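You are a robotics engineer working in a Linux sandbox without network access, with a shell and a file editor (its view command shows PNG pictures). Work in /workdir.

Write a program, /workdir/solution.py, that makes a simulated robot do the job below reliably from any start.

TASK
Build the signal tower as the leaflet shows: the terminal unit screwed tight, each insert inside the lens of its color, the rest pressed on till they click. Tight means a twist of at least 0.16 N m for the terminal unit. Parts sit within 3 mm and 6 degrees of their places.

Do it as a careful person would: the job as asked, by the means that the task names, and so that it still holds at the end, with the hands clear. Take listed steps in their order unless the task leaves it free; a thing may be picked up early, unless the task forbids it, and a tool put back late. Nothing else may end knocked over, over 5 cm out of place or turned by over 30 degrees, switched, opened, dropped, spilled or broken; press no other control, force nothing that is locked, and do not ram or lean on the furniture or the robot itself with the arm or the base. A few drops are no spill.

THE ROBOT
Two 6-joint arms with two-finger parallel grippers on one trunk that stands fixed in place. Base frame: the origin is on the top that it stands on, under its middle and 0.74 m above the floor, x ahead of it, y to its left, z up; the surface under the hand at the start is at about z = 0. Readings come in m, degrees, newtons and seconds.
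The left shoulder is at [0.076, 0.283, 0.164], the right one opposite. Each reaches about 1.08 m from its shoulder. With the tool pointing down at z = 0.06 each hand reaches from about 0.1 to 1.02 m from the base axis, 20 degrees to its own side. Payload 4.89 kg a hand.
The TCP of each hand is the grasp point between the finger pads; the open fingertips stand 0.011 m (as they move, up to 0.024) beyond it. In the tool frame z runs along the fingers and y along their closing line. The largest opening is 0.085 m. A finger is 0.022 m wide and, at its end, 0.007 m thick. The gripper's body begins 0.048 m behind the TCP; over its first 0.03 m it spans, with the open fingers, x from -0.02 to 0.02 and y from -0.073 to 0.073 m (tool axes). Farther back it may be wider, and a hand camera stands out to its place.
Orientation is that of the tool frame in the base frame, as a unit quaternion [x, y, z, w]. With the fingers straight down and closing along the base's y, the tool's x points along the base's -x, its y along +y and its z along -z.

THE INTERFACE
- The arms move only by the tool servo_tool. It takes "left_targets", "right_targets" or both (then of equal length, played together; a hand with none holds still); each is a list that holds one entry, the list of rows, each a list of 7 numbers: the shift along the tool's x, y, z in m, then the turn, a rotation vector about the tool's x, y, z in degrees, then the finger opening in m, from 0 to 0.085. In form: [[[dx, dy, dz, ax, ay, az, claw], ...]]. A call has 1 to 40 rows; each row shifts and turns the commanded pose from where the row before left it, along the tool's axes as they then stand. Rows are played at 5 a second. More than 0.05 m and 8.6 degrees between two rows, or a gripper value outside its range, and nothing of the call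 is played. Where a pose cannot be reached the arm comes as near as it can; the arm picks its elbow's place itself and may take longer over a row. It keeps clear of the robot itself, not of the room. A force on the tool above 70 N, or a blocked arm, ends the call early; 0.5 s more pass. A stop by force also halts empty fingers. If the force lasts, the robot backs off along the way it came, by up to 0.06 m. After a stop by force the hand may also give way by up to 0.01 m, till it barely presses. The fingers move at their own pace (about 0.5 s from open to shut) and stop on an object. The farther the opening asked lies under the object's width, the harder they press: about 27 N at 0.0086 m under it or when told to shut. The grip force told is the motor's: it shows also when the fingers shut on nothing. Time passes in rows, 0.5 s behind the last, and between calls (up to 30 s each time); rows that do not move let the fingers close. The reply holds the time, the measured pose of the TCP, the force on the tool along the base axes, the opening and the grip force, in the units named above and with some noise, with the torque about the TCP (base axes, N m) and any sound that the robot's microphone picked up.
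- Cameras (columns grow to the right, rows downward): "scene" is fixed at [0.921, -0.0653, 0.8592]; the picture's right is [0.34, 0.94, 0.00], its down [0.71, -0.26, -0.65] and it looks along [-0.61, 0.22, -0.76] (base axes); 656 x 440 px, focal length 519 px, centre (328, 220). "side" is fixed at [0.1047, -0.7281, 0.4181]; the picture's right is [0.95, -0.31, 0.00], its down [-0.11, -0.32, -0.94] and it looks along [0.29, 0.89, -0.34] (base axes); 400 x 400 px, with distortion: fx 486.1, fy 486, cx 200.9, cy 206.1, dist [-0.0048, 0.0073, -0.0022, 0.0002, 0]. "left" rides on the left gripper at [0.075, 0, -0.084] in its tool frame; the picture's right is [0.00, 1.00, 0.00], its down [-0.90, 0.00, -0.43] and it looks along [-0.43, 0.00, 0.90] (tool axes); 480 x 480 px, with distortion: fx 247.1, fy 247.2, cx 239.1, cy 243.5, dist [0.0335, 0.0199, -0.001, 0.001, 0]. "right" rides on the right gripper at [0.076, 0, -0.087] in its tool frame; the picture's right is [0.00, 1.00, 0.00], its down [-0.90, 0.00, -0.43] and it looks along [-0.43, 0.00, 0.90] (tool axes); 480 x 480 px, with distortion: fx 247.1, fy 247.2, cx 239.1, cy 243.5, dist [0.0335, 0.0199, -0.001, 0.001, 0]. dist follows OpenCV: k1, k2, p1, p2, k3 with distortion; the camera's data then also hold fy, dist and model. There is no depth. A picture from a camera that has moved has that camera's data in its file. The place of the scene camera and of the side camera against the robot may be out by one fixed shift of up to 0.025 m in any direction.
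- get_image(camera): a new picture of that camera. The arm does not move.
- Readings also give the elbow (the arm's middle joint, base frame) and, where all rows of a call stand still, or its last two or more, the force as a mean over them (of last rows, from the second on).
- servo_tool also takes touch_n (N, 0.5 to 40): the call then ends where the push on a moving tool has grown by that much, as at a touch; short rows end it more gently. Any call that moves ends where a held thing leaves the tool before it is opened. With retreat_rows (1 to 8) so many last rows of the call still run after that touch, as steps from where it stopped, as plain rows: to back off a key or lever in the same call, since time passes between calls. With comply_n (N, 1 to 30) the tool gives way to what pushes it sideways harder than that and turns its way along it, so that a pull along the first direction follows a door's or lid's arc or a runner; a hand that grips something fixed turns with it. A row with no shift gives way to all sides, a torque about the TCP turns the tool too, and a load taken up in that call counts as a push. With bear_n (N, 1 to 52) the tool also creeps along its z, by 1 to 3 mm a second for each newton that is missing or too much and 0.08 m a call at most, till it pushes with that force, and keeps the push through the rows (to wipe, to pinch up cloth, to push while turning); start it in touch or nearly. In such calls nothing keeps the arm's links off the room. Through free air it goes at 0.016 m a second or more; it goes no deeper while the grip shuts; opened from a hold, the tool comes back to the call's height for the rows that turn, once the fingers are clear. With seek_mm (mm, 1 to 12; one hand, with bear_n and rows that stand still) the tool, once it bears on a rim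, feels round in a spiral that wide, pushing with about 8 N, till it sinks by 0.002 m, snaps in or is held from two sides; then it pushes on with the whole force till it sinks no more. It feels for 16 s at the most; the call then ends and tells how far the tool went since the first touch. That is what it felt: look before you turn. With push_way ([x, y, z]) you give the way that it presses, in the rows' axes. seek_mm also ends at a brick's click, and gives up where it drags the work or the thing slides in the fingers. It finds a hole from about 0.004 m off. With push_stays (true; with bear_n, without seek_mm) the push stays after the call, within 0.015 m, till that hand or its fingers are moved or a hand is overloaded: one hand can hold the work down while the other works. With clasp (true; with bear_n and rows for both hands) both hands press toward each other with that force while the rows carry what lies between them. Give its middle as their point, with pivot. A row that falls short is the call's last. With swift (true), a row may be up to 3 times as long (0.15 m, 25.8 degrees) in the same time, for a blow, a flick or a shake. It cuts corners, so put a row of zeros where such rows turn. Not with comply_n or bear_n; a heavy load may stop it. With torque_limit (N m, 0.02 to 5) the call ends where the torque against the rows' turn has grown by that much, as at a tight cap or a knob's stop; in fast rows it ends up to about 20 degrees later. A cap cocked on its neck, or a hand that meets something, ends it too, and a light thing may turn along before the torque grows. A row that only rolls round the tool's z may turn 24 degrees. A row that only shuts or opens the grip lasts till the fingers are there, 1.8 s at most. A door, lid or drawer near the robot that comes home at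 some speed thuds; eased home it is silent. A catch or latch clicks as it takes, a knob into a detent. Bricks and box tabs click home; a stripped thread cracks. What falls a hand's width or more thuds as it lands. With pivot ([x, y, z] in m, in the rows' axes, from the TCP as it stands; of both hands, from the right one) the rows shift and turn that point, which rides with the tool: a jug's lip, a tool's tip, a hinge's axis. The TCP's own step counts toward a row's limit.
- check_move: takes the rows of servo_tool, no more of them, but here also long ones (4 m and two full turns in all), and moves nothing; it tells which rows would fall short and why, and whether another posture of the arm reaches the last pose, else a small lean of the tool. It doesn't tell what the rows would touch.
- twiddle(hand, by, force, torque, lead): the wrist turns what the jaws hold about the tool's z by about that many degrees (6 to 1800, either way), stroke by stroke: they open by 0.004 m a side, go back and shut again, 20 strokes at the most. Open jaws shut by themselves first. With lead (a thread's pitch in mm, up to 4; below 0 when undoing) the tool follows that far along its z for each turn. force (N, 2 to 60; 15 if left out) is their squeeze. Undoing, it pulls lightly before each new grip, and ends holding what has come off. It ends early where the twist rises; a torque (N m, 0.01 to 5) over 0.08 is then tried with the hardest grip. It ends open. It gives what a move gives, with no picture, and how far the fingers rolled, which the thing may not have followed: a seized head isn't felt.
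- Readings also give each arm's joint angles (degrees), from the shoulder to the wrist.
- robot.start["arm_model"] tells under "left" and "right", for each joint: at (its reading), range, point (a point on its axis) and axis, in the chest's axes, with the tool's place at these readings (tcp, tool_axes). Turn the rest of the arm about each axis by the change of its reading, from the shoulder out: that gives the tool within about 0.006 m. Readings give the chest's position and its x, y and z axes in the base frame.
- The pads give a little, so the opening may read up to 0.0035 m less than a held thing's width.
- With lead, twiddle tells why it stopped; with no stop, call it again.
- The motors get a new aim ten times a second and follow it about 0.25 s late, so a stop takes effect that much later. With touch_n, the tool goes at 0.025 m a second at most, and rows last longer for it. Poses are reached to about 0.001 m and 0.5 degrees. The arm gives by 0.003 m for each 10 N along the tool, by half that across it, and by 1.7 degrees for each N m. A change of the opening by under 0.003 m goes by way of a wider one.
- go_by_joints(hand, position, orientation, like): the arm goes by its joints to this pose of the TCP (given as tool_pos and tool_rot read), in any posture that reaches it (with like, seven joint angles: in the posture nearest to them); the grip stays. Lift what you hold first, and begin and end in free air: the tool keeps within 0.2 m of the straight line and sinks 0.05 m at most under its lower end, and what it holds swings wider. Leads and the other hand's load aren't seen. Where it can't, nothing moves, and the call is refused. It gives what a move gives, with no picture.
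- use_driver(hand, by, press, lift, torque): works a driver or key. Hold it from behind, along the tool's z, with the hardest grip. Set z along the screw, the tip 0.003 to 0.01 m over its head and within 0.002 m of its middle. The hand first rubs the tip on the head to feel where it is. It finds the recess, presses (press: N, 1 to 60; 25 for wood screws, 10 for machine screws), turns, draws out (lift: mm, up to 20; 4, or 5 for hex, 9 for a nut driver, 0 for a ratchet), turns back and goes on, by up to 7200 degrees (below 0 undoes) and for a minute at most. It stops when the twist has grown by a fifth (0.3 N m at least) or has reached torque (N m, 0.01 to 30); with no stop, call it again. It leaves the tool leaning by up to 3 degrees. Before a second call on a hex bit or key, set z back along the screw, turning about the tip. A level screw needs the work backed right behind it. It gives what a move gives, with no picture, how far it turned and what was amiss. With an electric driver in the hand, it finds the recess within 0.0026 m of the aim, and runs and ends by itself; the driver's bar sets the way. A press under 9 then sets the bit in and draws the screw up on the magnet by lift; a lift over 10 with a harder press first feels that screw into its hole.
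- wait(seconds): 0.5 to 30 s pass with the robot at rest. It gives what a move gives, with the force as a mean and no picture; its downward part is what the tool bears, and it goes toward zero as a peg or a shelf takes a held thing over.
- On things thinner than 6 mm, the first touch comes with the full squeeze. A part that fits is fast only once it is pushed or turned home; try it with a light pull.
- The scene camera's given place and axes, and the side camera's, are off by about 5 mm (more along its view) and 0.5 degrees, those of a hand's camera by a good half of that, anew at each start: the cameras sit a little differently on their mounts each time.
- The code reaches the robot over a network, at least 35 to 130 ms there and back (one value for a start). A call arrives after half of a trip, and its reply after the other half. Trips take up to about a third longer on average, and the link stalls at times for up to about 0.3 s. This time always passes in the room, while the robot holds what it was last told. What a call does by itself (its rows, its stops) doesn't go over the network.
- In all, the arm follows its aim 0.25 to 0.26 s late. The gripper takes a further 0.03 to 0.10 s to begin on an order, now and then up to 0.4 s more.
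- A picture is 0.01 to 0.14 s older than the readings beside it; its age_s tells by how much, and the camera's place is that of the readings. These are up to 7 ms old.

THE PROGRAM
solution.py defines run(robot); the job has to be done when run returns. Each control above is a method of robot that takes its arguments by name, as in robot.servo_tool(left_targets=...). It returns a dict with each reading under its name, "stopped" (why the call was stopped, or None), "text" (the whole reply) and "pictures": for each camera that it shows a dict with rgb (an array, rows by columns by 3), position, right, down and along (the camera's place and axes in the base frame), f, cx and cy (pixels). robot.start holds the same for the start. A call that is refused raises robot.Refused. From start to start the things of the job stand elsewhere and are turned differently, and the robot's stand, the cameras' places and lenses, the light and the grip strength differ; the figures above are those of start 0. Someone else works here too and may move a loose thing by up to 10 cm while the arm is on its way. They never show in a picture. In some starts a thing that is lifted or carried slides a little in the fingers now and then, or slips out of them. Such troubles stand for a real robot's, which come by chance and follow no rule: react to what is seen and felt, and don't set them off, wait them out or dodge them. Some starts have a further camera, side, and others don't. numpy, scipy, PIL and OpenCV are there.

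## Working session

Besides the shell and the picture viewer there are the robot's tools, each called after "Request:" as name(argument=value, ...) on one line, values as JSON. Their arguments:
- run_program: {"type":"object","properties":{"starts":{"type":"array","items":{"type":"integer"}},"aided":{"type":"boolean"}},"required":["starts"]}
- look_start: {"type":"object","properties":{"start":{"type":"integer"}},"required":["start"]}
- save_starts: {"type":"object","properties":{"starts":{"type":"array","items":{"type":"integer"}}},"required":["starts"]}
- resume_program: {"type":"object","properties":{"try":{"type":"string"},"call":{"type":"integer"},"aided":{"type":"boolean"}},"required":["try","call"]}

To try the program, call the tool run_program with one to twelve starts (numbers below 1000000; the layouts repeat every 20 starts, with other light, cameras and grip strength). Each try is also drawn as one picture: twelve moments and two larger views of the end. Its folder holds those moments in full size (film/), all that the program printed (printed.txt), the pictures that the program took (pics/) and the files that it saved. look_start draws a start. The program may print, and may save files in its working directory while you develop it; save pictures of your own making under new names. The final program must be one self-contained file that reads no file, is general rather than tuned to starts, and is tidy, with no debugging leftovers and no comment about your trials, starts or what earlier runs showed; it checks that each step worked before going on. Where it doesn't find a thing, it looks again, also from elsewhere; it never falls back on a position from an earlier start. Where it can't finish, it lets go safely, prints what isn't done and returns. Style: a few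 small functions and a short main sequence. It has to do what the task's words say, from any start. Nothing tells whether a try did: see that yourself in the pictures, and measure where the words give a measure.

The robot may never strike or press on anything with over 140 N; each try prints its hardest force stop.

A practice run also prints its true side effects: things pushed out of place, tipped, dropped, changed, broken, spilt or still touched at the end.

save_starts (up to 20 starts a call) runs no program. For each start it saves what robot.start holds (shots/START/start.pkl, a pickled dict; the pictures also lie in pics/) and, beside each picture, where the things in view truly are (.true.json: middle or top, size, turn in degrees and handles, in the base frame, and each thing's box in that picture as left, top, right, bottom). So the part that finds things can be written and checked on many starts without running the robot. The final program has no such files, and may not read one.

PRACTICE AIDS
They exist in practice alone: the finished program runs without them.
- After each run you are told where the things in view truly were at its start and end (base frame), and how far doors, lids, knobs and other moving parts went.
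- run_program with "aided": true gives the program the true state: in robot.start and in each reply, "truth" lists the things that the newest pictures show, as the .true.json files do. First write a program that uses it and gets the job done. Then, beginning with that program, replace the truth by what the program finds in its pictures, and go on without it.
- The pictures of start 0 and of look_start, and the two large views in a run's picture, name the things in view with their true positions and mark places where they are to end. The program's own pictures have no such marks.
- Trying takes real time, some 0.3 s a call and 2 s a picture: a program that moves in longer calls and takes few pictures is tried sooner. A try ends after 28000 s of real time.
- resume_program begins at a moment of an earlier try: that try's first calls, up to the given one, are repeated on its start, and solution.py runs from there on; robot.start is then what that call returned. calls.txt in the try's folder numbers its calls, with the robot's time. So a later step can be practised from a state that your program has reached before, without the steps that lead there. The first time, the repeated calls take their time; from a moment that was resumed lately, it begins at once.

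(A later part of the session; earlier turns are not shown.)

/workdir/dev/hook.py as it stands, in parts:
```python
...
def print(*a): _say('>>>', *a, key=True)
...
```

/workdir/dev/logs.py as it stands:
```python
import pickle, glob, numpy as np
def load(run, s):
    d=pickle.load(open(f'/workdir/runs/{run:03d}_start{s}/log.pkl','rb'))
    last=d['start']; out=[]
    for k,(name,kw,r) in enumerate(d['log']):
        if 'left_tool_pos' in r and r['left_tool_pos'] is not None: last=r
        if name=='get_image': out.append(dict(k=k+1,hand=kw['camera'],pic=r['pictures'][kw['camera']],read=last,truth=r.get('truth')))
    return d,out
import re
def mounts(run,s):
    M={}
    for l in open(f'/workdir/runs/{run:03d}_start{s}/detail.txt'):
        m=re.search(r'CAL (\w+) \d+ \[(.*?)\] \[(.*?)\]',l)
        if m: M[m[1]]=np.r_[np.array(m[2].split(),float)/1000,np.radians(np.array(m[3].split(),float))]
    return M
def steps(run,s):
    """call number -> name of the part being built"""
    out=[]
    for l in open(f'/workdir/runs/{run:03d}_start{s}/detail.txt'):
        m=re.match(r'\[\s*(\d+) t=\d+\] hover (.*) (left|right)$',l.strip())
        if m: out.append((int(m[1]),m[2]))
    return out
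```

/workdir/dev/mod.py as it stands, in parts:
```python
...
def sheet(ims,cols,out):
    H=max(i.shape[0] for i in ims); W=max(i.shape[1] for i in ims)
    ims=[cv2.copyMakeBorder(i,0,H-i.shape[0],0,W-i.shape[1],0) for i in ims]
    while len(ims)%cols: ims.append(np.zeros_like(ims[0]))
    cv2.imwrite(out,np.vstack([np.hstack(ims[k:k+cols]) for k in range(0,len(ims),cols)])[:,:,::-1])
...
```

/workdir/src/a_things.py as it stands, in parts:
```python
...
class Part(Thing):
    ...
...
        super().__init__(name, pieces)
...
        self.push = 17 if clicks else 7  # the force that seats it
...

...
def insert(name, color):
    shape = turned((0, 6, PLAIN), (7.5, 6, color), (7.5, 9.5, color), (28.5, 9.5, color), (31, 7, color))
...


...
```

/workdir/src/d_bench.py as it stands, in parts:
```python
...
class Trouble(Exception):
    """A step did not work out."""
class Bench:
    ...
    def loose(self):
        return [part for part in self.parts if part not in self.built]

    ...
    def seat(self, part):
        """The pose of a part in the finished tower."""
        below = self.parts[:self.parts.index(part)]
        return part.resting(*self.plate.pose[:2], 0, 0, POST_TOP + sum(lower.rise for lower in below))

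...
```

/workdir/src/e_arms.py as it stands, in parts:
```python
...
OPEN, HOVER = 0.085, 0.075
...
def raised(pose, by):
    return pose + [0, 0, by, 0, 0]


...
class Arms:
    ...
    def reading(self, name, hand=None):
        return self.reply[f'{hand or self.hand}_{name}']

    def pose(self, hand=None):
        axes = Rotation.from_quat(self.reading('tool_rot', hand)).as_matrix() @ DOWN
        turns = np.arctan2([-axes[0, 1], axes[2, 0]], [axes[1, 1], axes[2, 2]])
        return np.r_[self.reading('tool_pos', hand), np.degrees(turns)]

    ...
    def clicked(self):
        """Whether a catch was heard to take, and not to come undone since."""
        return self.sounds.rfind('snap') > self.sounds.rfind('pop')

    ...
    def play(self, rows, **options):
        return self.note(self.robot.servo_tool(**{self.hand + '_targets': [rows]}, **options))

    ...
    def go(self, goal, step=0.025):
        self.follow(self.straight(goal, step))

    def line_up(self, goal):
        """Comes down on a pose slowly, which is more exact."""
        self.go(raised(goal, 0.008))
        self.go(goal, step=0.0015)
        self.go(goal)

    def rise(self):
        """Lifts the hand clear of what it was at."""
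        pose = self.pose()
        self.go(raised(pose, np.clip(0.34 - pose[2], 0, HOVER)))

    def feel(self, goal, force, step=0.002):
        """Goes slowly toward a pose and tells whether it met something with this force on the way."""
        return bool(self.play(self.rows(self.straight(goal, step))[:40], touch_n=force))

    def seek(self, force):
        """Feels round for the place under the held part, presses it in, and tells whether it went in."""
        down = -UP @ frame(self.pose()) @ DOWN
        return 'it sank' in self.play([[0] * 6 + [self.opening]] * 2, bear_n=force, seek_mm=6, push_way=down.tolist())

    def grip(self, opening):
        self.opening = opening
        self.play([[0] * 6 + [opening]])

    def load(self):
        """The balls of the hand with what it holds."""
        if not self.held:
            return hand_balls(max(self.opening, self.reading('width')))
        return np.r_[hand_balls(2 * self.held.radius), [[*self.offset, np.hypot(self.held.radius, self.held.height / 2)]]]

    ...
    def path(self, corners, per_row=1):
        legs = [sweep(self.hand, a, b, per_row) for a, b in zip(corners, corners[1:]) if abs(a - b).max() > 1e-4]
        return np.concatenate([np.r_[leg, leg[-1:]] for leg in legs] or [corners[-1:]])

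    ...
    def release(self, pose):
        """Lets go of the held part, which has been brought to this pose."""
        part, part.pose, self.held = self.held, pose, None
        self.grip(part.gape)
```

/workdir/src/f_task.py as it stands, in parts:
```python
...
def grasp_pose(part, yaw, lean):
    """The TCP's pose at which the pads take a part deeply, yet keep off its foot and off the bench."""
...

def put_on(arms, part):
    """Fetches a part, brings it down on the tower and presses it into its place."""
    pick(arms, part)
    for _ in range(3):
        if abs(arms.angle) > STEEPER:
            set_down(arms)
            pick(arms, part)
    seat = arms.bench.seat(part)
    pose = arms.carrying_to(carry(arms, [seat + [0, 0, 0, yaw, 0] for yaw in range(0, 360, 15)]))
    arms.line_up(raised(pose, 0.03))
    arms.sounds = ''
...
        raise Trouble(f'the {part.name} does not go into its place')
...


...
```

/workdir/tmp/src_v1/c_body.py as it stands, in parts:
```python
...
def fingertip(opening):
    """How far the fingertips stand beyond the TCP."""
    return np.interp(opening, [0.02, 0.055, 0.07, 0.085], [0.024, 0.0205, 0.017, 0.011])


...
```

```bash
cd /workdir && python3 - <<'E'
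p='src/f_task.py'; s=open(p).read()
def rep(a,b):
    global s
    assert s.count(a)==1,(s.count(a),a); s=s.replace(a,b)
rep("""    if not (arms.feel(raised(pose, -0.008), 6) and arms.seek(part.push) or arms.clicked()):
        raise Trouble(f'the {part.name} does not go into its place')
    arms.release(seat)
""","""    arms.feel(raised(pose, -0.006), part.push)
    if not (went_in(arms, pose) or arms.seek(part.push) or went_in(arms, pose)):
        raise Trouble(f'the {part.name} does not go into its place')
    arms.release(seat)
""")
rep("""def put_on(arms, part):""","""def went_in(arms, pose):
    return arms.clicked() or arms.pose()[2] < pose[2] + 0.003


def put_on(arms, part):""")
open(p,'w').write(s)
p='src/a_things.py'; s=open(p).read()
rep("17 if clicks else 7","20 if clicks else 7")
open(p,'w').write(s)
p='src/e_arms.py'; s=open(p).read()
rep("seek_mm=6","seek_mm=4")
open(p,'w').write(s)
E
cat > dev/exp4.py <<'E'
_withdraw = withdraw
def withdraw(arms):
    bench = arms.bench
    if bench.loose(): return _withdraw(arms)
    cap = bench.parts[-1]; seat = bench.seat(cap); axis = seat[:2]
    def say(tag):
        r = arms.reply
        ts = sorted((t for t in r['truth'] if np.hypot(*(t['centre'][:2] - axis)) < 0.02 and 'insert' not in t['name']), key=lambda t: t['centre'][2])
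        print(tag, np.round((arms.pose() - [*axis, 0, 0, 0])*[1000,1000,1000,1,1], 1), ' '.join('(%d,%d,%d|%d)' % (*np.round((np.array(t['centre'])-[*axis,0])*1000), t['tilt']) for t in ts[1:]), arms.reading('ft_force'), (r['stopped'] or '')[:40])
    yaw = arms.pose()[3]
    top = np.array([*seat[:2], seat[2] + cap.height / 2 + fingertip(0), yaw, 0])
    for name, opts in (('bear20 comply1', dict(bear_n=20, comply_n=1)), ('bear30 comply1', dict(bear_n=30, comply_n=1)), ('bear30', dict(bear_n=30)), ('touch30', None)):
        arms.grip(OPEN); g = grasp_pose(cap, yaw, 0); arms.go(raised(g, 0.05)); arms.go(g); arms.grip(0.0)
        arms.go(g + [0.004, 0.005, 0.001, 0, 0], 0.002); arms.grip(OPEN); arms.rise(); say('tilted')
        arms.opening = 0.0
        arms.line_up(raised(top, 0.018))
        for k in range(2):
            if opts:
                arms.feel(raised(top, -0.012), 5)
                arms.play([[0]*7]*15, **opts)
            else: arms.feel(raised(top, -0.015), 30)
            say(name); arms.go(raised(top, 0.005), 0.002)
        arms.rise()
    _withdraw(arms)
E
dev/build.sh dev/exp4.py
```

```text
1124 solution.py
```

Request:
run_program(starts=[17,18], aided=true)

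```text
start 17: the program ran to its end; ended at 642 s after 354 calls; force stops 0; side effects: none; picture: runs/020_start17/film.png
truly, at the start (base frame, m): led insert middle [0.317, 0.262, 0.016], turned 77.0 degrees; led insert middle [0.228, 0.255, 0.016], turned -42.0 degrees; led insert middle [0.476, 0.147, 0.016], turned -68.0 degrees; terminal unit middle [0.473, 0.292, 0.022], turned -175.0 degrees; lens module middle [0.267, -0.166, 0.026], turned -28.0 degrees; lens module middle [0.441, -0.081, 0.026], turned 68.0 degrees; lens module middle [0.156, -0.008, 0.026], turned -93.0 degrees; buzzer middle [0.408, 0.041, 0.019], turned 58.0 degrees; top cap middle [0.509, -0.213, 0.01], turned -81.0 degrees; leaflet middle [0.652, 0.291, 0.133], turned -94.0 degrees; lamp stand middle [0.38, 0.34, 0.006], turned -90.0 degrees
truly, at the end (base frame, m): led insert middle [0.31, 0.05, 0.082], turned 62.0 degrees; led insert middle [0.312, 0.053, 0.127], turned -56.0 degrees; led insert middle [0.313, 0.055, 0.171], turned -69.0 degrees; terminal unit middle [0.31, 0.05, 0.052], turned 142.0 degrees; lens module middle [0.311, 0.051, 0.093], turned -13.0 degrees; lens module middle [0.312, 0.053, 0.137], turned 80.0 degrees; lens module middle [0.313, 0.055, 0.181], turned -108.0 degrees; buzzer middle [0.315, 0.058, 0.218], turned 72.0 degrees; top cap middle [0.316, 0.059, 0.24], turned -38.0 degrees
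[285 t=537] >>> The signal tower is built.
[290 t=543] heard pop
[292 t=546] >>> tilted [  1.3   7.  327.2  59.9  -0.2] (0,1,93|2) (1,2,137|2) (2,4,181|3) (3,6,218|3) (3,7,240|3) [-0.6, 0.4, -0.5] 
[297 t=556] >>> bear20 comply1 [  1.1  -0.4 273.8  60.1   0.6] (0,1,92|2) (1,2,136|2) (2,4,180|2) (3,6,217|2) (3,7,240|2) [-0.5, -1.9, 20.5] 
[300 t=562] >>> bear20 comply1 [ -1.2  -2.9 273.1  60.5   0.1] (0,0,92|1) (0,1,136|1) (0,1,180|1) (0,2,217|1) (0,2,240|1) [0.7, -1.6, 19.3] 
[309 t=573] >>> tilted [  4.2   5.2 325.7  60.2   0.3] (1,1,93|4) (3,3,137|4) (4,6,181|4) (6,8,218|4) (7,9,241|4) [0.3, -0.3, -0.1] 
[314 t=583] >>> bear30 comply1 [ -3.7  -2.5 273.7  60.3   0.8] (1,1,92|2) (2,2,136|2) (3,4,180|2) (4,5,217|2) (4,6,240|2) [-1.9, -2.2, 28.1] 
[317 t=588] >>> bear30 comply1 [ -2.9  -3.5 273.3  60.3   1.2] (1,1,92|2) (1,2,136|2) (2,3,180|2) (3,4,217|2) (4,5,240|2) [-1.5, -2.0, 29.4] 
[325 t=598] heard pop
[326 t=599] >>> tilted [  5.3   3.9 329.2  60.4  -0. ] (1,1,93|4) (3,4,137|4) (5,7,181|5) (8,10,218|5) (9,12,241|5) [0.7, 0.4, -0.5] 
[331 t=609] >>> bear30 [ -0.2  -0.2 274.4  60.1   0.6] (1,1,93|4) (3,4,137|4) (5,7,181|4) (8,10,218|4) (9,11,240|4) [-2.4, -2.8, 29.7] 
[334 t=614] >>> bear30 [ -0.6   0.3 273.8  60.1   0.2] (1,1,93|3) (2,3,137|4) (4,6,181|4) (6,8,218|4) (7,10,240|4) [-2.9, -2.3, 30.4] 
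[343 t=625] >>> tilted [  4.4   3.9 327.3  59.9  -0.2] (1,1,93|4) (3,4,137|4) (5,6,181|4) (7,9,218|4) (8,11,241|4) [-0.2, 0.4, -0.4] 
[347 t=633] >>> touch30 [ -0.1   1.3 274.5  60.3   0.8] (1,1,93|4) (3,4,137|4) (4,6,181|4) (6,9,218|4) (7,11,241|4) [-0.3, 0.6, 2.4] stopped in row 16 (right hand): the f
[349 t=636] >>> touch30 [ -0.8  -1.  274.2  60.3   0.2] (1,1,93|3) (2,3,137|3) (3,5,181|3) (5,8,218|3) (6,10,240|3) [-0.1, -0.2, 2.6] stopped in row 10 (right hand): the 
[354 t=642] cpu 62.3

start 18: the program ran to its end; ended at 705 s after 363 calls; force stops 0; side effects: none; picture: runs/020_start18/film.png
truly, at the start (base frame, m): led insert middle [0.274, 0.322, 0.016], turned -108.0 degrees; led insert middle [0.179, 0.211, 0.016], turned -40.0 degrees; led insert middle [0.373, -0.098, 0.016], turned -160.0 degrees; terminal unit middle [0.108, -0.007, 0.022], turned 175.0 degrees; lens module middle [0.158, -0.248, 0.026], turned -62.0 degrees; lens module middle [0.288, -0.566, 0.026], turned -84.0 degrees; lens module middle [0.264, -0.284, 0.026], turned -29.0 degrees; buzzer middle [0.34, -0.018, 0.019], turned 128.0 degrees; top cap middle [0.408, -0.357, 0.01], turned -130.0 degrees; leaflet middle [0.516, 0.061, 0.133], turned -90.0 degrees; lamp stand middle [0.33, 0.19, 0.006], turned -90.0 degrees
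truly, at the end (base frame, m): led insert middle [0.26, -0.101, 0.082], turned -138.0 degrees; led insert middle [0.261, -0.1, 0.17], turned -156.0 degrees; terminal unit middle [0.26, -0.1, 0.052], turned 133.0 degrees; lens module middle [0.26, -0.1, 0.092], turned -46.0 degrees; lens module middle [0.261, -0.099, 0.136], turned 21.0 degrees; lens module middle [0.261, -0.099, 0.18], turned -14.0 degrees; buzzer middle [0.262, -0.098, 0.217], turned 113.0 degrees; top cap middle [0.262, -0.098, 0.238], turned -85.0 degrees
[294 t=598] >>> The signal tower is built.
[298 t=603] heard pop
[301 t=607] >>> tilted [  4.1   4.7 326.5  30.    0.1] (0,0,92|1) (1,1,136|1) (1,1,180|1) (2,2,217|1) (3,3,239|1) [0.2, -0.1, -0.6] 
[306 t=617] >>> bear20 comply1 [ -0.7  -0.7 272.1  30.    0.9] (0,0,92|1) (1,1,136|1) (1,1,180|1) (2,2,217|1) (3,2,238|1) [-2.2, -0.7, 21.6] 
[309 t=623] >>> bear20 comply1 [ -1.4  -0.7 271.8  30.    0.1] (0,0,92|0) (0,0,136|0) (0,0,180|0) (1,1,217|0) (1,1,238|0) [-1.0, -0.5, 21.3] 
[318 t=634] >>> tilted [  5.    3.7 327.   30.    0.1] (0,0,92|1) (1,1,136|2) (2,2,180|2) (3,3,217|2) (4,4,239|2) [-0.6, -0.6, 0.7] 
[323 t=644] >>> bear30 comply1 [ -2.1  -1.7 271.8  29.7   1.1] (0,0,92|1) (0,1,136|1) (1,1,180|1) (2,2,217|1) (2,2,238|1) [-1.7, -2.0, 30.4] 
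[326 t=650] >>> bear30 comply1 [ -1.8  -1.3 271.6  30.    0.1] (0,0,92|0) (0,0,136|0) (0,0,180|0) (1,1,216|0) (1,1,238|0) [0.9, -0.5, 28.9] 
[335 t=662] >>> tilted [  3.    5.  327.7  30.   -0.2] (0,1,92|1) (1,1,136|2) (2,2,180|2) (3,4,217|2) (3,4,239|2) [-0.7, 0.7, -0.5] 
[340 t=671] >>> bear30 [  1.1   1.4 272.   30.    0.7] (1,1,92|2) (1,2,136|2) (2,3,180|2) (4,4,217|2) (4,5,239|2) [-2.8, -1.7, 29.6] 
[343 t=677] >>> bear30 [ -0.1   0.1 271.8  30.   -0.4] (0,0,92|0) (0,1,136|1) (1,1,180|1) (1,2,217|1) (2,2,238|1) [-1.9, -3.6, 30.2] 
[352 t=688] >>> tilted [  4.8   4.9 327.   30.    0.1] (0,0,92|1) (1,1,136|1) (2,2,180|1) (3,3,217|1) (4,3,239|1) [-0.5, -0.6, 0.2] 
[356 t=696] >>> touch30 [  0.7   0.8 272.3  30.    0.5] (0,0,92|1) (1,1,136|1) (2,2,180|1) (3,3,217|1) (3,3,239|1) [0.2, -0.9, 1.7] stopped in row 16 (right hand): the fo
[358 t=699] >>> touch30 [ -0.2   0.1 272.3  30.    0.1] (0,0,92|1) (1,1,136|1) (1,1,180|1) (2,2,217|1) (2,2,238|1) [-0.1, 0.2, 2.1] stopped in row 10 (right hand): the fo
[363 t=705] cpu 61.0
```

```bash
cd /workdir && for s in 17 18; do grep -v "fine\|hover\|find\|'touch_n': 5}\|top \|BUILD\|CAL\|twiddle" runs/020_start$s/detail.txt | grep "heard\|'touch_n': 20\|bear" | sed "s/'head pan[^']*', //; s/, 'head pan[^']*'//; s/the right tool went since the first touch//" | cut -c1-190; python3 dev/tower.py 20 $s | awk '$1>280 && $1<303' | cut -c1-170; done
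```

```text
[ 88 t=151] servo_tool {'bear_n': 7, 'seek_mm': 4} [309.2, 50.0, 63.3] F [0.7, 0.3, -1.6] w 0.0536 [': [0.0001, -0.0001, 0.0]', 'stopped in row 2 (right hand): it sank and bears again, or is
[139 t=305] servo_tool {'touch_n': 20} [309.9, 49.3, 102.7] F [-1.1, 1.8, 14.5] w 0.0531 ['heard: snap']
[145 t=314] servo_tool {'touch_n': 20} [310.6, 50.4, 141.1] F [-0.9, -0.3, 1.7] w 0.0 ['stopped in row 15 (right hand): TOUCH']
[185 t=371] servo_tool {'touch_n': 20} [311.6, 50.7, 146.9] F [-5.9, -1.4, 14.9] w 0.0532 ['heard: snap']
[191 t=381] servo_tool {'touch_n': 20} [308.3, 49.3, 185.0] F [-0.3, -1.1, 0.2] w 0.0002 ['stopped in row 15 (right hand): TOUCH']
[209 t=421] servo_tool {'bear_n': 7, 'seek_mm': 4} [308.9, 52.3, 188.0] F [-0.5, -2.7, 7.4] w 0.019 [': [-0.0018, 0.0028, 0.0]']
[232 t=455] servo_tool {'touch_n': 20} [311.4, 49.6, 188.4] F [-6.3, -0.9, 16.8] w 0.0536 ['heard: snap']
[238 t=465] servo_tool {'touch_n': 20} [310.1, 49.6, 229.1] F [0.2, 0.4, 0.9] w 0.0 ['stopped in row 16 (right hand): TOUCH']
[255 t=491] servo_tool {'touch_n': 20} [314.1, 50.1, 225.9] F [-0.8, -4.8, 15.1] w 0.054 ['heard: snap']
[261 t=501] servo_tool {'touch_n': 20} [310.7, 49.5, 259.0] F [-0.5, -1.0, 2.8] w 0.0 ['stopped in row 15 (right hand): TOUCH']
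[278 t=527] servo_tool {'touch_n': 20} [310.7, 51.0, 251.9] F [-0.8, -1.5, 12.5] w 0.0534 ['heard: snap']
[284 t=536] servo_tool {'touch_n': 20} [311.5, 50.2, 272.2] F [-0.9, 0.1, 1.8] w 0.0 ['stopped in row 15 (right hand): TOUCH']
[290 t=543] servo_tool {} [312.8, 56.1, 253.5] F [0.0, -1.8, -0.5] w 0.0536 ['heard: pop']
[290 t=543] heard pop
[297 t=556] servo_tool {'bear_n': 20, 'comply_n': 1} [311.1, 49.4, 273.8] F [-0.5, -1.9, 20.5] w 0.0 []
[297 t=556] >>> bear20 comply1 [  1.1  -0.4 273.8  60.1   0.6] (0,1,92|2) (1,2,136|2) (2,4,180|2) (3,6,217|2) (3,7,240|2) [-0.5, -1.9, 20.5] 
[300 t=562] servo_tool {'bear_n': 20, 'comply_n': 1} [308.8, 46.9, 273.1] F [0.7, -1.6, 19.3] w 0.0 []
[300 t=562] >>> bear20 comply1 [ -1.2  -2.9 273.1  60.5   0.1] (0,0,92|1) (0,1,136|1) (0,1,180|1) (0,2,217|1) (0,2,240|1) [0.7, -1.6, 19.3] 
[314 t=583] servo_tool {'bear_n': 30, 'comply_n': 1} [306.3, 47.3, 273.7] F [-1.9, -2.2, 28.1] w 0.0 []
[314 t=583] >>> bear30 comply1 [ -3.7  -2.5 273.7  60.3   0.8] (1,1,92|2) (2,2,136|2) (3,4,180|2) (4,5,217|2) (4,6,240|2) [-1.9, -2.2, 28.1] 
[317 t=588] servo_tool {'bear_n': 30, 'comply_n': 1} [307.1, 46.3, 273.3] F [-1.5, -2.0, 29.4] w 0.0 []
[317 t=588] >>> bear30 comply1 [ -2.9  -3.5 273.3  60.3   1.2] (1,1,92|2) (1,2,136|2) (2,3,180|2) (3,4,217|2) (4,5,240|2) [-1.5, -2.0, 29.4] 
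[325 t=598] servo_tool {} [314.6, 54.4, 253.0] F [-1.0, 0.5, 0.5] w 0.0852 ['heard: pop']
[325 t=598] heard pop
[331 t=609] servo_tool {'bear_n': 30} [309.8, 49.6, 274.4] F [-2.4, -2.8, 29.7] w 0.0001 []
[331 t=609] >>> bear30 [ -0.2  -0.2 274.4  60.1   0.6] (1,1,93|4) (3,4,137|4) (5,7,181|4) (8,10,218|4) (9,11,240|4) [-2.4, -2.8, 29.7] 
[334 t=614] servo_tool {'bear_n': 30} [309.4, 50.1, 273.8] F [-2.9, -2.3, 30.4] w 0.0001 []
[334 t=614] >>> bear30 [ -0.6   0.3 273.8  60.1   0.2] (1,1,93|3) (2,3,137|4) (4,6,181|4) (6,8,218|4) (7,10,240|4) [-2.9, -2.3, 30.4] 
290 servo {} (0,0,52|0) (0,1,93|2) (1,3,137|3) (2,4,181|3) (3,6,218|3) (4,7,242|1) pop
291 servo {} (0,0,52|0) (0,1,93|2) (1,2,137|2) (2,4,181|3) (3,6,218|3) (3,7,240|3) 
297 servo {'bear_n': 20, 'comply_n': 1} (0,0,52|0) (0,1,92|2) (1,2,136|2) (2,4,180|2) (3,6,217|2) (3,7,240|2) 
298 servo {} (0,0,52|0) (0,1,92|1) (0,2,136|1) (1,3,180|1) (1,4,217|1) (1,4,240|2) 
299 servo {'touch_n': 5} (0,0,52|0) (0,0,92|1) (0,2,136|1) (0,3,180|1) (0,3,217|1) (0,4,240|1) 
300 servo {'bear_n': 20, 'comply_n': 1} (0,0,52|0) (0,0,92|1) (0,1,136|1) (0,1,180|1) (0,2,217|1) (0,2,240|1) 
301 servo {} (0,0,52|0) (0,0,92|1) (0,1,136|1) (0,2,180|1) (0,2,217|1) (0,3,240|1) 
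302 servo {} (0,0,52|0) (0,0,92|1) (0,1,136|1) (0,1,180|1) (0,2,217|1) (0,3,240|1) 
[ 85 t=151] servo_tool {'bear_n': 7, 'seek_mm': 4} [260.2, -104.2, 67.3] F [0.4, 0.1, 1.5] w 0.0535 [': [0.0, 0.0, 0.0]', 'stopped in row 2 (right hand): it sank and bears again, or is held 
[139 t=320] servo_tool {'touch_n': 20} [260.3, -101.2, 102.0] F [1.8, -0.1, 13.4] w 0.0534 ['heard: snap']
[145 t=330] servo_tool {'touch_n': 20} [260.5, -101.1, 141.2] F [-0.2, 0.1, 0.8] w 0.0 ['stopped in row 16 (left hand): TOUCH']
[189 t=418] servo_tool {'touch_n': 20} [260.2, -99.7, 145.4] F [0.2, 0.5, 14.4] w 0.0542 ['heard: snap']
[195 t=428] servo_tool {'touch_n': 20} [260.5, -100.1, 185.0] F [-0.8, 0.0, 1.0] w 0.0 ['stopped in row 15 (right hand): TOUCH']
[238 t=503] servo_tool {'touch_n': 20} [260.8, -101.0, 189.3] F [0.0, 1.3, 13.6] w 0.053 ['heard: snap']
[244 t=513] servo_tool {'touch_n': 20} [259.6, -100.1, 228.9] F [0.5, 1.4, 2.1] w 0.0002 ['stopped in row 15 (left hand): TOUCH']
[261 t=537] servo_tool {'touch_n': 20} [259.7, -100.3, 224.1] F [-4.4, 1.7, 14.1] w 0.0537 ['heard: snap']
[267 t=548] servo_tool {'touch_n': 20} [259.0, -100.7, 259.1] F [-0.7, 0.1, 1.0] w 0.0 ['stopped in row 16 (left hand): TOUCH']
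[287 t=588] servo_tool {'touch_n': 20} [260.1, -99.7, 251.4] F [-0.5, -0.3, 15.2] w 0.0536 ['heard: snap']
[293 t=597] servo_tool {'touch_n': 20} [260.1, -100.2, 272.1] F [0.4, 0.7, 2.7] w 0.0 ['stopped in row 16 (right hand): TOUCH']
[298 t=603] servo_tool {} [260.8, -100.1, 252.5] F [-0.1, -1.4, 2.9] w 0.0537 ['heard: pop']
[298 t=603] heard pop
[306 t=617] servo_tool {'bear_n': 20, 'comply_n': 1} [259.2, -101.1, 272.1] F [-2.2, -0.7, 21.6] w 0.0 []
[306 t=617] >>> bear20 comply1 [ -0.7  -0.7 272.1  30.    0.9] (0,0,92|1) (1,1,136|1) (1,1,180|1) (2,2,217|1) (3,2,238|1) [-2.2, -0.7, 21.6] 
[309 t=623] servo_tool {'bear_n': 20, 'comply_n': 1} [258.5, -101.1, 271.8] F [-1.0, -0.5, 21.3] w 0.0 []
[309 t=623] >>> bear20 comply1 [ -1.4  -0.7 271.8  30.    0.1] (0,0,92|0) (0,0,136|0) (0,0,180|0) (1,1,217|0) (1,1,238|0) [-1.0, -0.5, 21.3] 
[323 t=644] servo_tool {'bear_n': 30, 'comply_n': 1} [257.8, -102.1, 271.8] F [-1.7, -2.0, 30.4] w 0.0 []
[323 t=644] >>> bear30 comply1 [ -2.1  -1.7 271.8  29.7   1.1] (0,0,92|1) (0,1,136|1) (1,1,180|1) (2,2,217|1) (2,2,238|1) [-1.7, -2.0, 30.4] 
[326 t=650] servo_tool {'bear_n': 30, 'comply_n': 1} [258.1, -101.7, 271.6] F [0.9, -0.5, 28.9] w 0.0 []
[326 t=650] >>> bear30 comply1 [ -1.8  -1.3 271.6  30.    0.1] (0,0,92|0) (0,0,136|0) (0,0,180|0) (1,1,216|0) (1,1,238|0) [0.9, -0.5, 28.9] 
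[340 t=671] servo_tool {'bear_n': 30} [261.0, -99.0, 272.0] F [-2.8, -1.7, 29.6] w 0.0 []
[340 t=671] >>> bear30 [  1.1   1.4 272.   30.    0.7] (1,1,92|2) (1,2,136|2) (2,3,180|2) (4,4,217|2) (4,5,239|2) [-2.8, -1.7, 29.6] 
[343 t=677] servo_tool {'bear_n': 30} [259.8, -100.3, 271.8] F [-1.9, -3.6, 30.2] w 0.0 []
[343 t=677] >>> bear30 [ -0.1   0.1 271.8  30.   -0.4] (0,0,92|0) (0,1,136|1) (1,1,180|1) (1,2,217|1) (2,2,238|1) [-1.9, -3.6, 30.2] 
287 servo {'touch_n': 20} (0,0,52|0) (0,0,92|0) (0,0,136|0) (0,0,180|0) (0,0,217|0) (0,0,238|0) snap
299 servo {} (0,0,52|0) (0,0,92|1) (1,1,136|1) (2,2,180|1) (3,3,217|1) (3,3,239|1) 
300 servo {} (0,0,52|0) (0,0,92|1) (1,1,136|1) (1,1,180|1) (2,2,217|1) (3,3,239|1) 
```

```bash
cd /workdir && cat > tmp/v1.py <<'E'
import sys; sys.path.insert(0,'dev')
from mod import *; from logs import *
d,P=load(19,14); ims=[]
for k in (311,314,319,337,350,355):
    e=[e for e in P if e['k']==k][0]; ims.append(e['pic']['rgb'])
d,P=load(19,12)
for e in P[5:7]: ims.append(e['pic']['rgb'])
sheet(ims,4,'tmp/a.png')
E
python3 tmp/v1.py
```

```text
(no output)
```

```bash
cd /workdir && wc -l src/*.py && cat src/a_things.py src/b_vision.py
```

```text
  147 src/a_things.py
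  168 src/b_vision.py
   93 src/c_body.py
   94 src/d_bench.py
  190 src/e_arms.py
  321 src/f_task.py
 1013 total
"""Builds the signal tower of the leaflet: terminal unit, three inserts with their lenses, buzzer, cap.

Things are found by drawing their shapes into the pictures of the hand cameras and moving them till
the colors agree. A pose is (x, y, z, yaw, lean) in m and degrees, of a thing's middle or of a TCP.
"""
import copy
import itertools

import cv2
import numpy as np
from scipy import ndimage, optimize
from scipy.spatial.transform import Rotation

# ---------------------------------------------------------------- the things

NOTHING, DARK, LIGHT, PLAIN, WHITE, RED, AMBER, GREEN, ANY = range(9)
ANGLES = np.linspace(0, 2 * np.pi, 24, endpoint=False)
CIRCLE = np.c_[np.cos(ANGLES), np.sin(ANGLES), 0 * ANGLES]
SQUARE = np.sign(CIRCLE + [1e-6, 1e-6, 0])
SCREWS = np.array([[x, y, 9.0] for x in (-33, 33) for y in (-33, 33)])
SLIDE = [[0.004, 0, 0, 0, 0], [0, 0.004, 0, 0, 0]]
RISE, SPIN, TIP = [0, 0, 0.004, 0, 0], [0, 0, 0, 10, 0], [0, 0, 0, 0, 8]


def cos(degrees):
    return np.cos(np.radians(degrees))


def sin(degrees):
    return np.sin(np.radians(degrees))


def wrap(degrees):
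    return (degrees + 180) % 360 - 180


def frame(pose):
    """Axes of a pose; with a positive lean the top leans against the direction of the yaw."""
    (c, a), (s, b) = cos(pose.T[3:]), sin(pose.T[3:])
    return np.array([[c * a, s * a, b], [-s, c, 0 * c], [-c * b, -s * b, a]]).T


def turned(*profile, at=(0, 0)):
    """Convex pieces (corners, color) of a round body; profile: (height, radius, color from there on) in mm."""
    rings = [(CIRCLE * radius + [*at, z]) / 1000 for z, radius, _ in profile]
    return [(np.r_[low, high], step[2]) for low, high, step in zip(rings, rings[1:], profile)]


def slab(half_x, half_y, height, color, ridge=None):
    """The convex piece of a box in mm, or of a wedge with its ridge at this x."""
    foot = SQUARE * [half_x, half_y, 0]
    top = foot + [0, 0, height] if ridge is None else foot * [0, 1, 0] + [ridge, 0, height]
    return [(np.r_[foot, top] / 1000, color)]


class Thing:
    """A shape of convex pieces, listed from the bottom up, and its pose once it is found."""

    def __init__(self, name, pieces):
        corners = np.array([piece[0] for piece in pieces])
        self.name, self.colors, self.pose = name, [piece[1] for piece in pieces], None
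        self.radius, _, self.height = corners.max((0, 1))
        self.corners = corners - [0, 0, self.height / 2]
        self.levels = np.maximum.accumulate(self.corners[:, :, 2].mean(1)) + 1e-6 * np.arange(len(pieces))


class Fixture(Thing):
    """A thing that stays where it is; steps: the boxes (x, half x, half y, top) in mm that it fills."""
    postures = [(yaw, 0) for yaw in range(-45, 46, 15)]

    def __init__(self, name, pieces, steps):
        super().__init__(name, pieces)
        self.steps = np.array(steps) / 1000

    def resting(self, x, y, yaw, lean, support):
        return np.array([x, y, self.height / 2, yaw, lean])

    def freedom(self, pose):
        return [*np.multiply(SLIDE, self.radius / 0.02), SPIN]

    def blocks(self):
        x, y, _, yaw, _ = self.pose
        return [(x + at * cos(yaw), y + at * sin(yaw), yaw, half_x, half_y, 0, top) for at, half_x, half_y, top in self.steps]


class Part(Thing):
    """A part of the tower; low: how near to its foot the pads may come, rise: what it adds to the tower."""
    postures = [(0, 0), (0, 180)] + [(yaw, 90) for yaw in range(0, 360, 30)]

    def __init__(self, name, pieces, low, rise, clicks):
        super().__init__(name, pieces)
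        self.low, self.rise, self.clicks = low, rise, clicks
        self.push = 20 if clicks else 7  # the force that seats it
        self.gape = 2 * self.radius + 0.024  # the opening with which the fingers come to it

    def resting(self, x, y, yaw, lean, support):
        """Its pose where it stands, lies or leans on a surface."""
        return np.array([x, y, support + abs(cos(lean)) * self.height / 2 + abs(sin(lean)) * self.radius, yaw, lean])

    def freedom(self, pose):
        return [*SLIDE, SPIN] if pose[4] % 180 else SLIDE

    def blocks(self):
        x, y, z, yaw, lean = self.pose
        top = z + self.resting(x, y, yaw, lean, 0)[2]
        if abs(sin(lean)) > 0.9:
            return [(x, y, yaw, self.height / 2 + abs(cos(lean)) * self.radius, self.radius, 0, top)]
        return [(x, y, yaw, abs(sin(lean)) * self.height / 2, 0, self.radius, top)]


def socket(z):
    """The black spigot of a module, with the gold contact in its socket."""
    return turned((z, 20.5, DARK), (z + 7, 20.5, DARK)) + turned((z + 1, 4.5, AMBER), (z + 1, 4.5, AMBER))


def insert(name, color):
    shape = turned((0, 6, PLAIN), (7.5, 6, color), (7.5, 9.5, color), (28.5, 9.5, color), (31, 7, color))
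    return Part(name + ' insert', shape, low=0.010, rise=0, clicks=False)


def lens(name, color):
    shape = turned((0, 26.5, color), (36, 26.5, DARK), (44, 26.5, DARK)) + socket(44)
    return Part(name + ' lens', shape, low=0.015, rise=0.044, clicks=True)


def kit():
    """The parts in the leaflet's order."""
    terminal = turned((0, 26.5, DARK), (36, 26.5, DARK)) + socket(36)
    buzzer = turned((0, 26.5, PLAIN), (30, 26.5, LIGHT), (30, 26.5, DARK)) + socket(30)[:1]
    cap = turned((0, 26.5, PLAIN), (15.5, 26.5, WHITE), (20, 12, WHITE))
    return [Part('terminal unit', terminal, low=0.007, rise=0.036, clicks=False),
            insert('green', GREEN), lens('green', GREEN), insert('amber', AMBER), lens('amber', AMBER),
            insert('red', RED), lens('red', RED),
            Part('buzzer', buzzer, low=0.005, rise=0.030, clicks=True),
            Part('top cap', cap, low=0.003, rise=0.020, clicks=True)]


def fixtures():
    """The leaflet on its stand, the base plate with its post, and the lamp stand."""
    screws = [turned((8.1, 5.4, DARK), (9.5, 4.5, DARK), at=screw[:2])[0] for screw in SCREWS]
    post = turned((8, 13, PLAIN), (30, 13, PLAIN)) + turned((30, 10, PLAIN), (44, 10, PLAIN))
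    stairs = [(7.5 * k, 100 - 7.5 * k, 213, 27 * (k + 1)) for k in range(10)]
    return (Fixture('leaflet', slab(96, 210, 265, ANY, ridge=50), stairs),
            Fixture('base plate', slab(45, 45, 8, LIGHT) + screws + post, [(0, 45, 45, 8), (0, 12, 12, 44)]),
            Fixture('lamp stand', slab(22.5, 80, 12, LIGHT), [(0, 23, 80, 12)]))


# ---------------------------------------------------------------- seeing

GRID = np.stack(np.meshgrid(np.arange(-0.1, 0.9, 0.004), np.arange(-0.9, 0.9, 0.004), [0.0], indexing='ij'), -1)[:, :, 0]


def ramp(value, zero, one):
    return np.clip((value - zero) / (one - zero), 0, 1)


def color_shares(rgb):
    """For each pixel, from 0 to 1: how well it agrees with each color. The blue mat sets the white balance."""
    rgb = cv2.GaussianBlur(rgb.astype(np.float32), (0, 0), 0.6) + 4
    blue = (rgb[..., 2] > 1.35 * rgb[..., 0]) & (rgb[..., 2] > 1.1 * rgb[..., 1]) & (rgb[..., 2] > 60)
    rgb /= np.median(rgb[blue], 0) if blue.any() else rgb.mean()
    u, v, glow = np.log(rgb[..., 0] / rgb[..., 1]), np.log(rgb[..., 1] / rgb[..., 2]), rgb.mean(2)
    clear = ((np.hypot(u, v) < 0.08) & (glow > 0.5)).astype(np.float32)
    light = (cv2.blur(glow * clear, (81, 81)) + 0.01) / (cv2.blur(clear, (81, 81)) + 0.01)
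    glow = np.log(glow / light)
    red = ramp(u - v, 0.15, 0.5)
    green = ramp(v - u, 0.15, 0.5) * ramp(u, 0.22, 0.07)
    amber = ramp(v, 0.38, 0.68) * ramp(u, 0.1, 0.25) * (1 - red)
    rest = np.maximum(0, 1 - red - green - amber)
    blueness = np.maximum(0, rgb[..., 2] - 0.6 * rgb[..., 0]) / 0.4 / light
    mat = rest * ramp(blueness / np.maximum(cv2.dilate(blueness, np.ones((7, 7))), 0.6), 0.3, 0.7)
    plain = rest - mat
    dark, white = plain * ramp(glow, -0.2, -0.6), plain * ramp(glow, -0.05, 0.3)
    return np.dstack([0 * mat + 0.5, dark, plain - dark, 0.75 * plain, white, red, amber, green, 1 - mat])


def edge_strengths(rgb):
    """Between neighboring rows and columns: 1 on the very crest of a color edge, else near 0."""
    smooth = cv2.GaussianBlur(rgb.astype(np.float32), (0, 0), 0.7)
    floor = 1.5 + 0.03 * smooth.mean(2)
    steps = [np.linalg.norm(np.diff(smooth, axis=axis, append=smooth.take([-1], axis)), axis=2) for axis in (0, 1)]
    return [(step / np.maximum(cv2.dilate(step, np.ones(size)), 2 * floor)) ** 2 for step, size in zip(steps, ((7, 1), (1, 7)))]


class View:
    """An undistorted picture of a hand camera, as evidence from -100 to 100 for each color."""

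    def __init__(self, picture, mount):
        self.given_axes = Rotation.from_matrix(np.array([picture[k] for k in ('right', 'down', 'along')]).T)
        self.given_place = np.array(picture['position'])
        self.lens = np.array([[picture['f'], 0, picture['cx']], [0, picture['fy'], picture['cy']], [0, 0, 1]])
        raw, bend = np.ascontiguousarray(picture['rgb']), np.array(picture['dist'])
        self.rgb = cv2.undistort(raw, self.lens, bend)
        self.usable = cv2.undistort(np.full(raw.shape[:2], 255, np.uint8), self.lens, bend) == 255
        self.evidence = np.round(200 * color_shares(self.rgb) - 100).astype(np.int8)
        self.edges = edge_strengths(self.rgb)
        self.remount(mount)

    def remount(self, mount):
        """Applies the camera's shift and turn on its mount, both in its own axes."""
        self.place = self.given_place + self.given_axes.apply(mount[:3])
        self.axes = (self.given_axes * Rotation.from_rotvec(mount[3:])).as_matrix()

    def project(self, points):
        seen = (points - self.place) @ self.axes
        depth = np.maximum(seen[..., 2:], 0.02 * abs(seen).sum(-1, keepdims=True))
        return seen[..., :2] / depth * self.lens.diagonal()[:2] + self.lens[:2, 2]

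    def sample(self, image, points):
        """The values of an image where a grid of points shows; 0 outside."""
        return cv2.remap(image.astype(np.float32), self.project(points).astype(np.float32), None, cv2.INTER_LINEAR)

    def draw(self, thing, pose):
        """The window of the picture that a thing takes up, and its colors in there."""
        axes = frame(pose)
        pixels = self.project(thing.corners @ axes.T + pose[:3])
        low = np.clip(pixels.min((0, 1)) - 4, 0, self.usable.shape[::-1]).astype(int)
        high = np.clip(pixels.max((0, 1)) + 5, 0, self.usable.shape[::-1]).astype(int)
        canvas = np.zeros((high - low)[::-1], np.uint8)
        if canvas.size:
            outward = pixels - pixels.mean(1, keepdims=True)
            pixels -= 0.5 * outward / (np.hypot(outward[..., :1], outward[..., 1:]) + 0.1)  # filling adds half a pixel
            for k in np.argsort(-abs(thing.levels - (self.place - pose[:3]) @ axes[:, 2])):
                paint(canvas, pixels[k] - low, thing.colors[k])
        return np.s_[low[1]:high[1], low[0]:high[0]], canvas

    def hide_balls(self, balls):
        """Takes the robot's own body out of the evidence."""
        hidden = np.zeros(self.usable.shape, np.uint8)
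        for *centre, radius in balls:
            sight = centre - self.place
            if sight @ self.axes[:, 2] > radius / 2:
                rim = (1.1 * radius + 0.004) * CIRCLE[:, :2] @ np.linalg.svd([sight])[2][1:]
                paint(hidden, self.project(centre + rim), 1)
        self.usable &= hidden == 0

    def without(self, known, mat):
        """A copy in which known parts hide what they cover; known fixtures and the room speak for nothing."""
        view = copy.copy(self)
        view.usable, view.evidence = self.usable.copy(), self.evidence.copy()
        rays = np.dstack([*np.indices(self.usable.shape)[::-1], self.usable * 0 + 1]) @ (self.axes @ np.linalg.inv(self.lens)).T
        ground = self.place[:2] + rays[..., :2] * self.place[2] / np.maximum(-rays[..., 2:], 1e-3)
        room = ((ground < mat[0]) | (ground > mat[1])).any(2)
        view.evidence[room] = np.minimum(view.evidence[room], 0)
        for thing in known:
            window, canvas = self.draw(thing, thing.pose)
            if not canvas.size:
                continue
            evidence = view.evidence[window]
            agreeing = (np.take_along_axis(evidence, canvas[..., None], 2) > 0).astype(np.uint8)
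            covered = (cv2.dilate(canvas, np.ones((5, 5))) > 0) & (cv2.dilate(agreeing, np.ones((5, 5))) > 0)
            if isinstance(thing, Part):
                view.usable[window] &= ~covered
            else:
                evidence[covered] = np.minimum(evidence[covered], 0)
        return view

    def shows(self, thing, pose):
        """Whether nearly all of a thing at this pose would be in plain sight."""
        return self.sample(self.usable, thing.corners @ frame(pose).T + pose[:3]).mean() > 0.9

    def agreement(self, thing, pose):
        """For a thing at this pose: agreeing less disagreeing pixels, the edges that it meets, its usable pixels."""
        window, canvas = self.draw(thing, pose)
        usable = self.usable[window]
        rows, columns = np.nonzero(canvas * usable)
        edges = (self.edges[0][window][:-1][(canvas[1:] != canvas[:-1]) & usable[1:]].sum()
                 + self.edges[1][window][:, :-1][(canvas[:, 1:] != canvas[:, :-1]) & usable[:, 1:]].sum())
        return self.evidence[window][rows, columns, canvas[rows, columns]].sum() / 100, edges, len(rows)


def paint(canvas, pixels, value):
    cv2.fillConvexPoly(canvas, cv2.convexHull(np.round(pixels * 16).astype(np.int32)), value, shift=4)


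def score(thing, pose, views, sharp=0.0):
    return sum(np.dot(view.agreement(thing, pose), [1, sharp, 0]) for view in views)


def quality(thing, pose, views):
    """From -1 to 1: how well the usable pixels of a thing agree with it."""
    agree, _, count = np.sum([view.agreement(thing, pose) for view in views], 0)
    return agree / (count + 20)


def fit(thing, pose, views, steps, sharp=0.0):
    """The pose that agrees best, sought from this one along the given steps; sharp: the weight of the edges."""
    steps = np.array(steps, float)
    start = np.r_[np.zeros((1, len(steps))), np.eye(len(steps))]
    best = optimize.minimize(lambda amounts: -score(thing, pose + amounts @ steps, views, sharp), start[0], method='Nelder-Mead',
                             options=dict(initial_simplex=start, xatol=0.05 if sharp else 0.2, fatol=np.inf))
    return pose + best.x @ steps


def fit_finely(thing, pose, views, steps):
    return fit(thing, fit(thing, pose, views, steps), views, np.multiply(steps, 0.3), sharp=3.0)


def filled(views, z):
    """Over the grid at this height: 1 where all views show something, 0 where they show the mat, nan where none looks."""
    seen = sum(view.sample(view.usable, GRID + [0, 0, z]) for view in views)
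    stuff = sum(view.sample(view.usable * (view.evidence[..., ANY] > 0), GRID + [0, 0, z]) for view in views)
    return stuff / np.where(seen > 0.5, seen, np.nan)


def lumps(cells, least):
    """The middles of the lumps among these grid cells that are at least this wide, the widest first."""
    depth, found = ndimage.gaussian_filter(ndimage.distance_transform_edt(cells) * 0.004, 0.7), []
    while depth.max() > least / 2 and len(found) < 16:
        middle = GRID[np.unravel_index(depth.argmax(), depth.shape)]
        depth[np.linalg.norm(GRID - middle, axis=2) < 1.1 * depth.max() + 0.006] = 0
        found.append(middle[:2])
    return found
```

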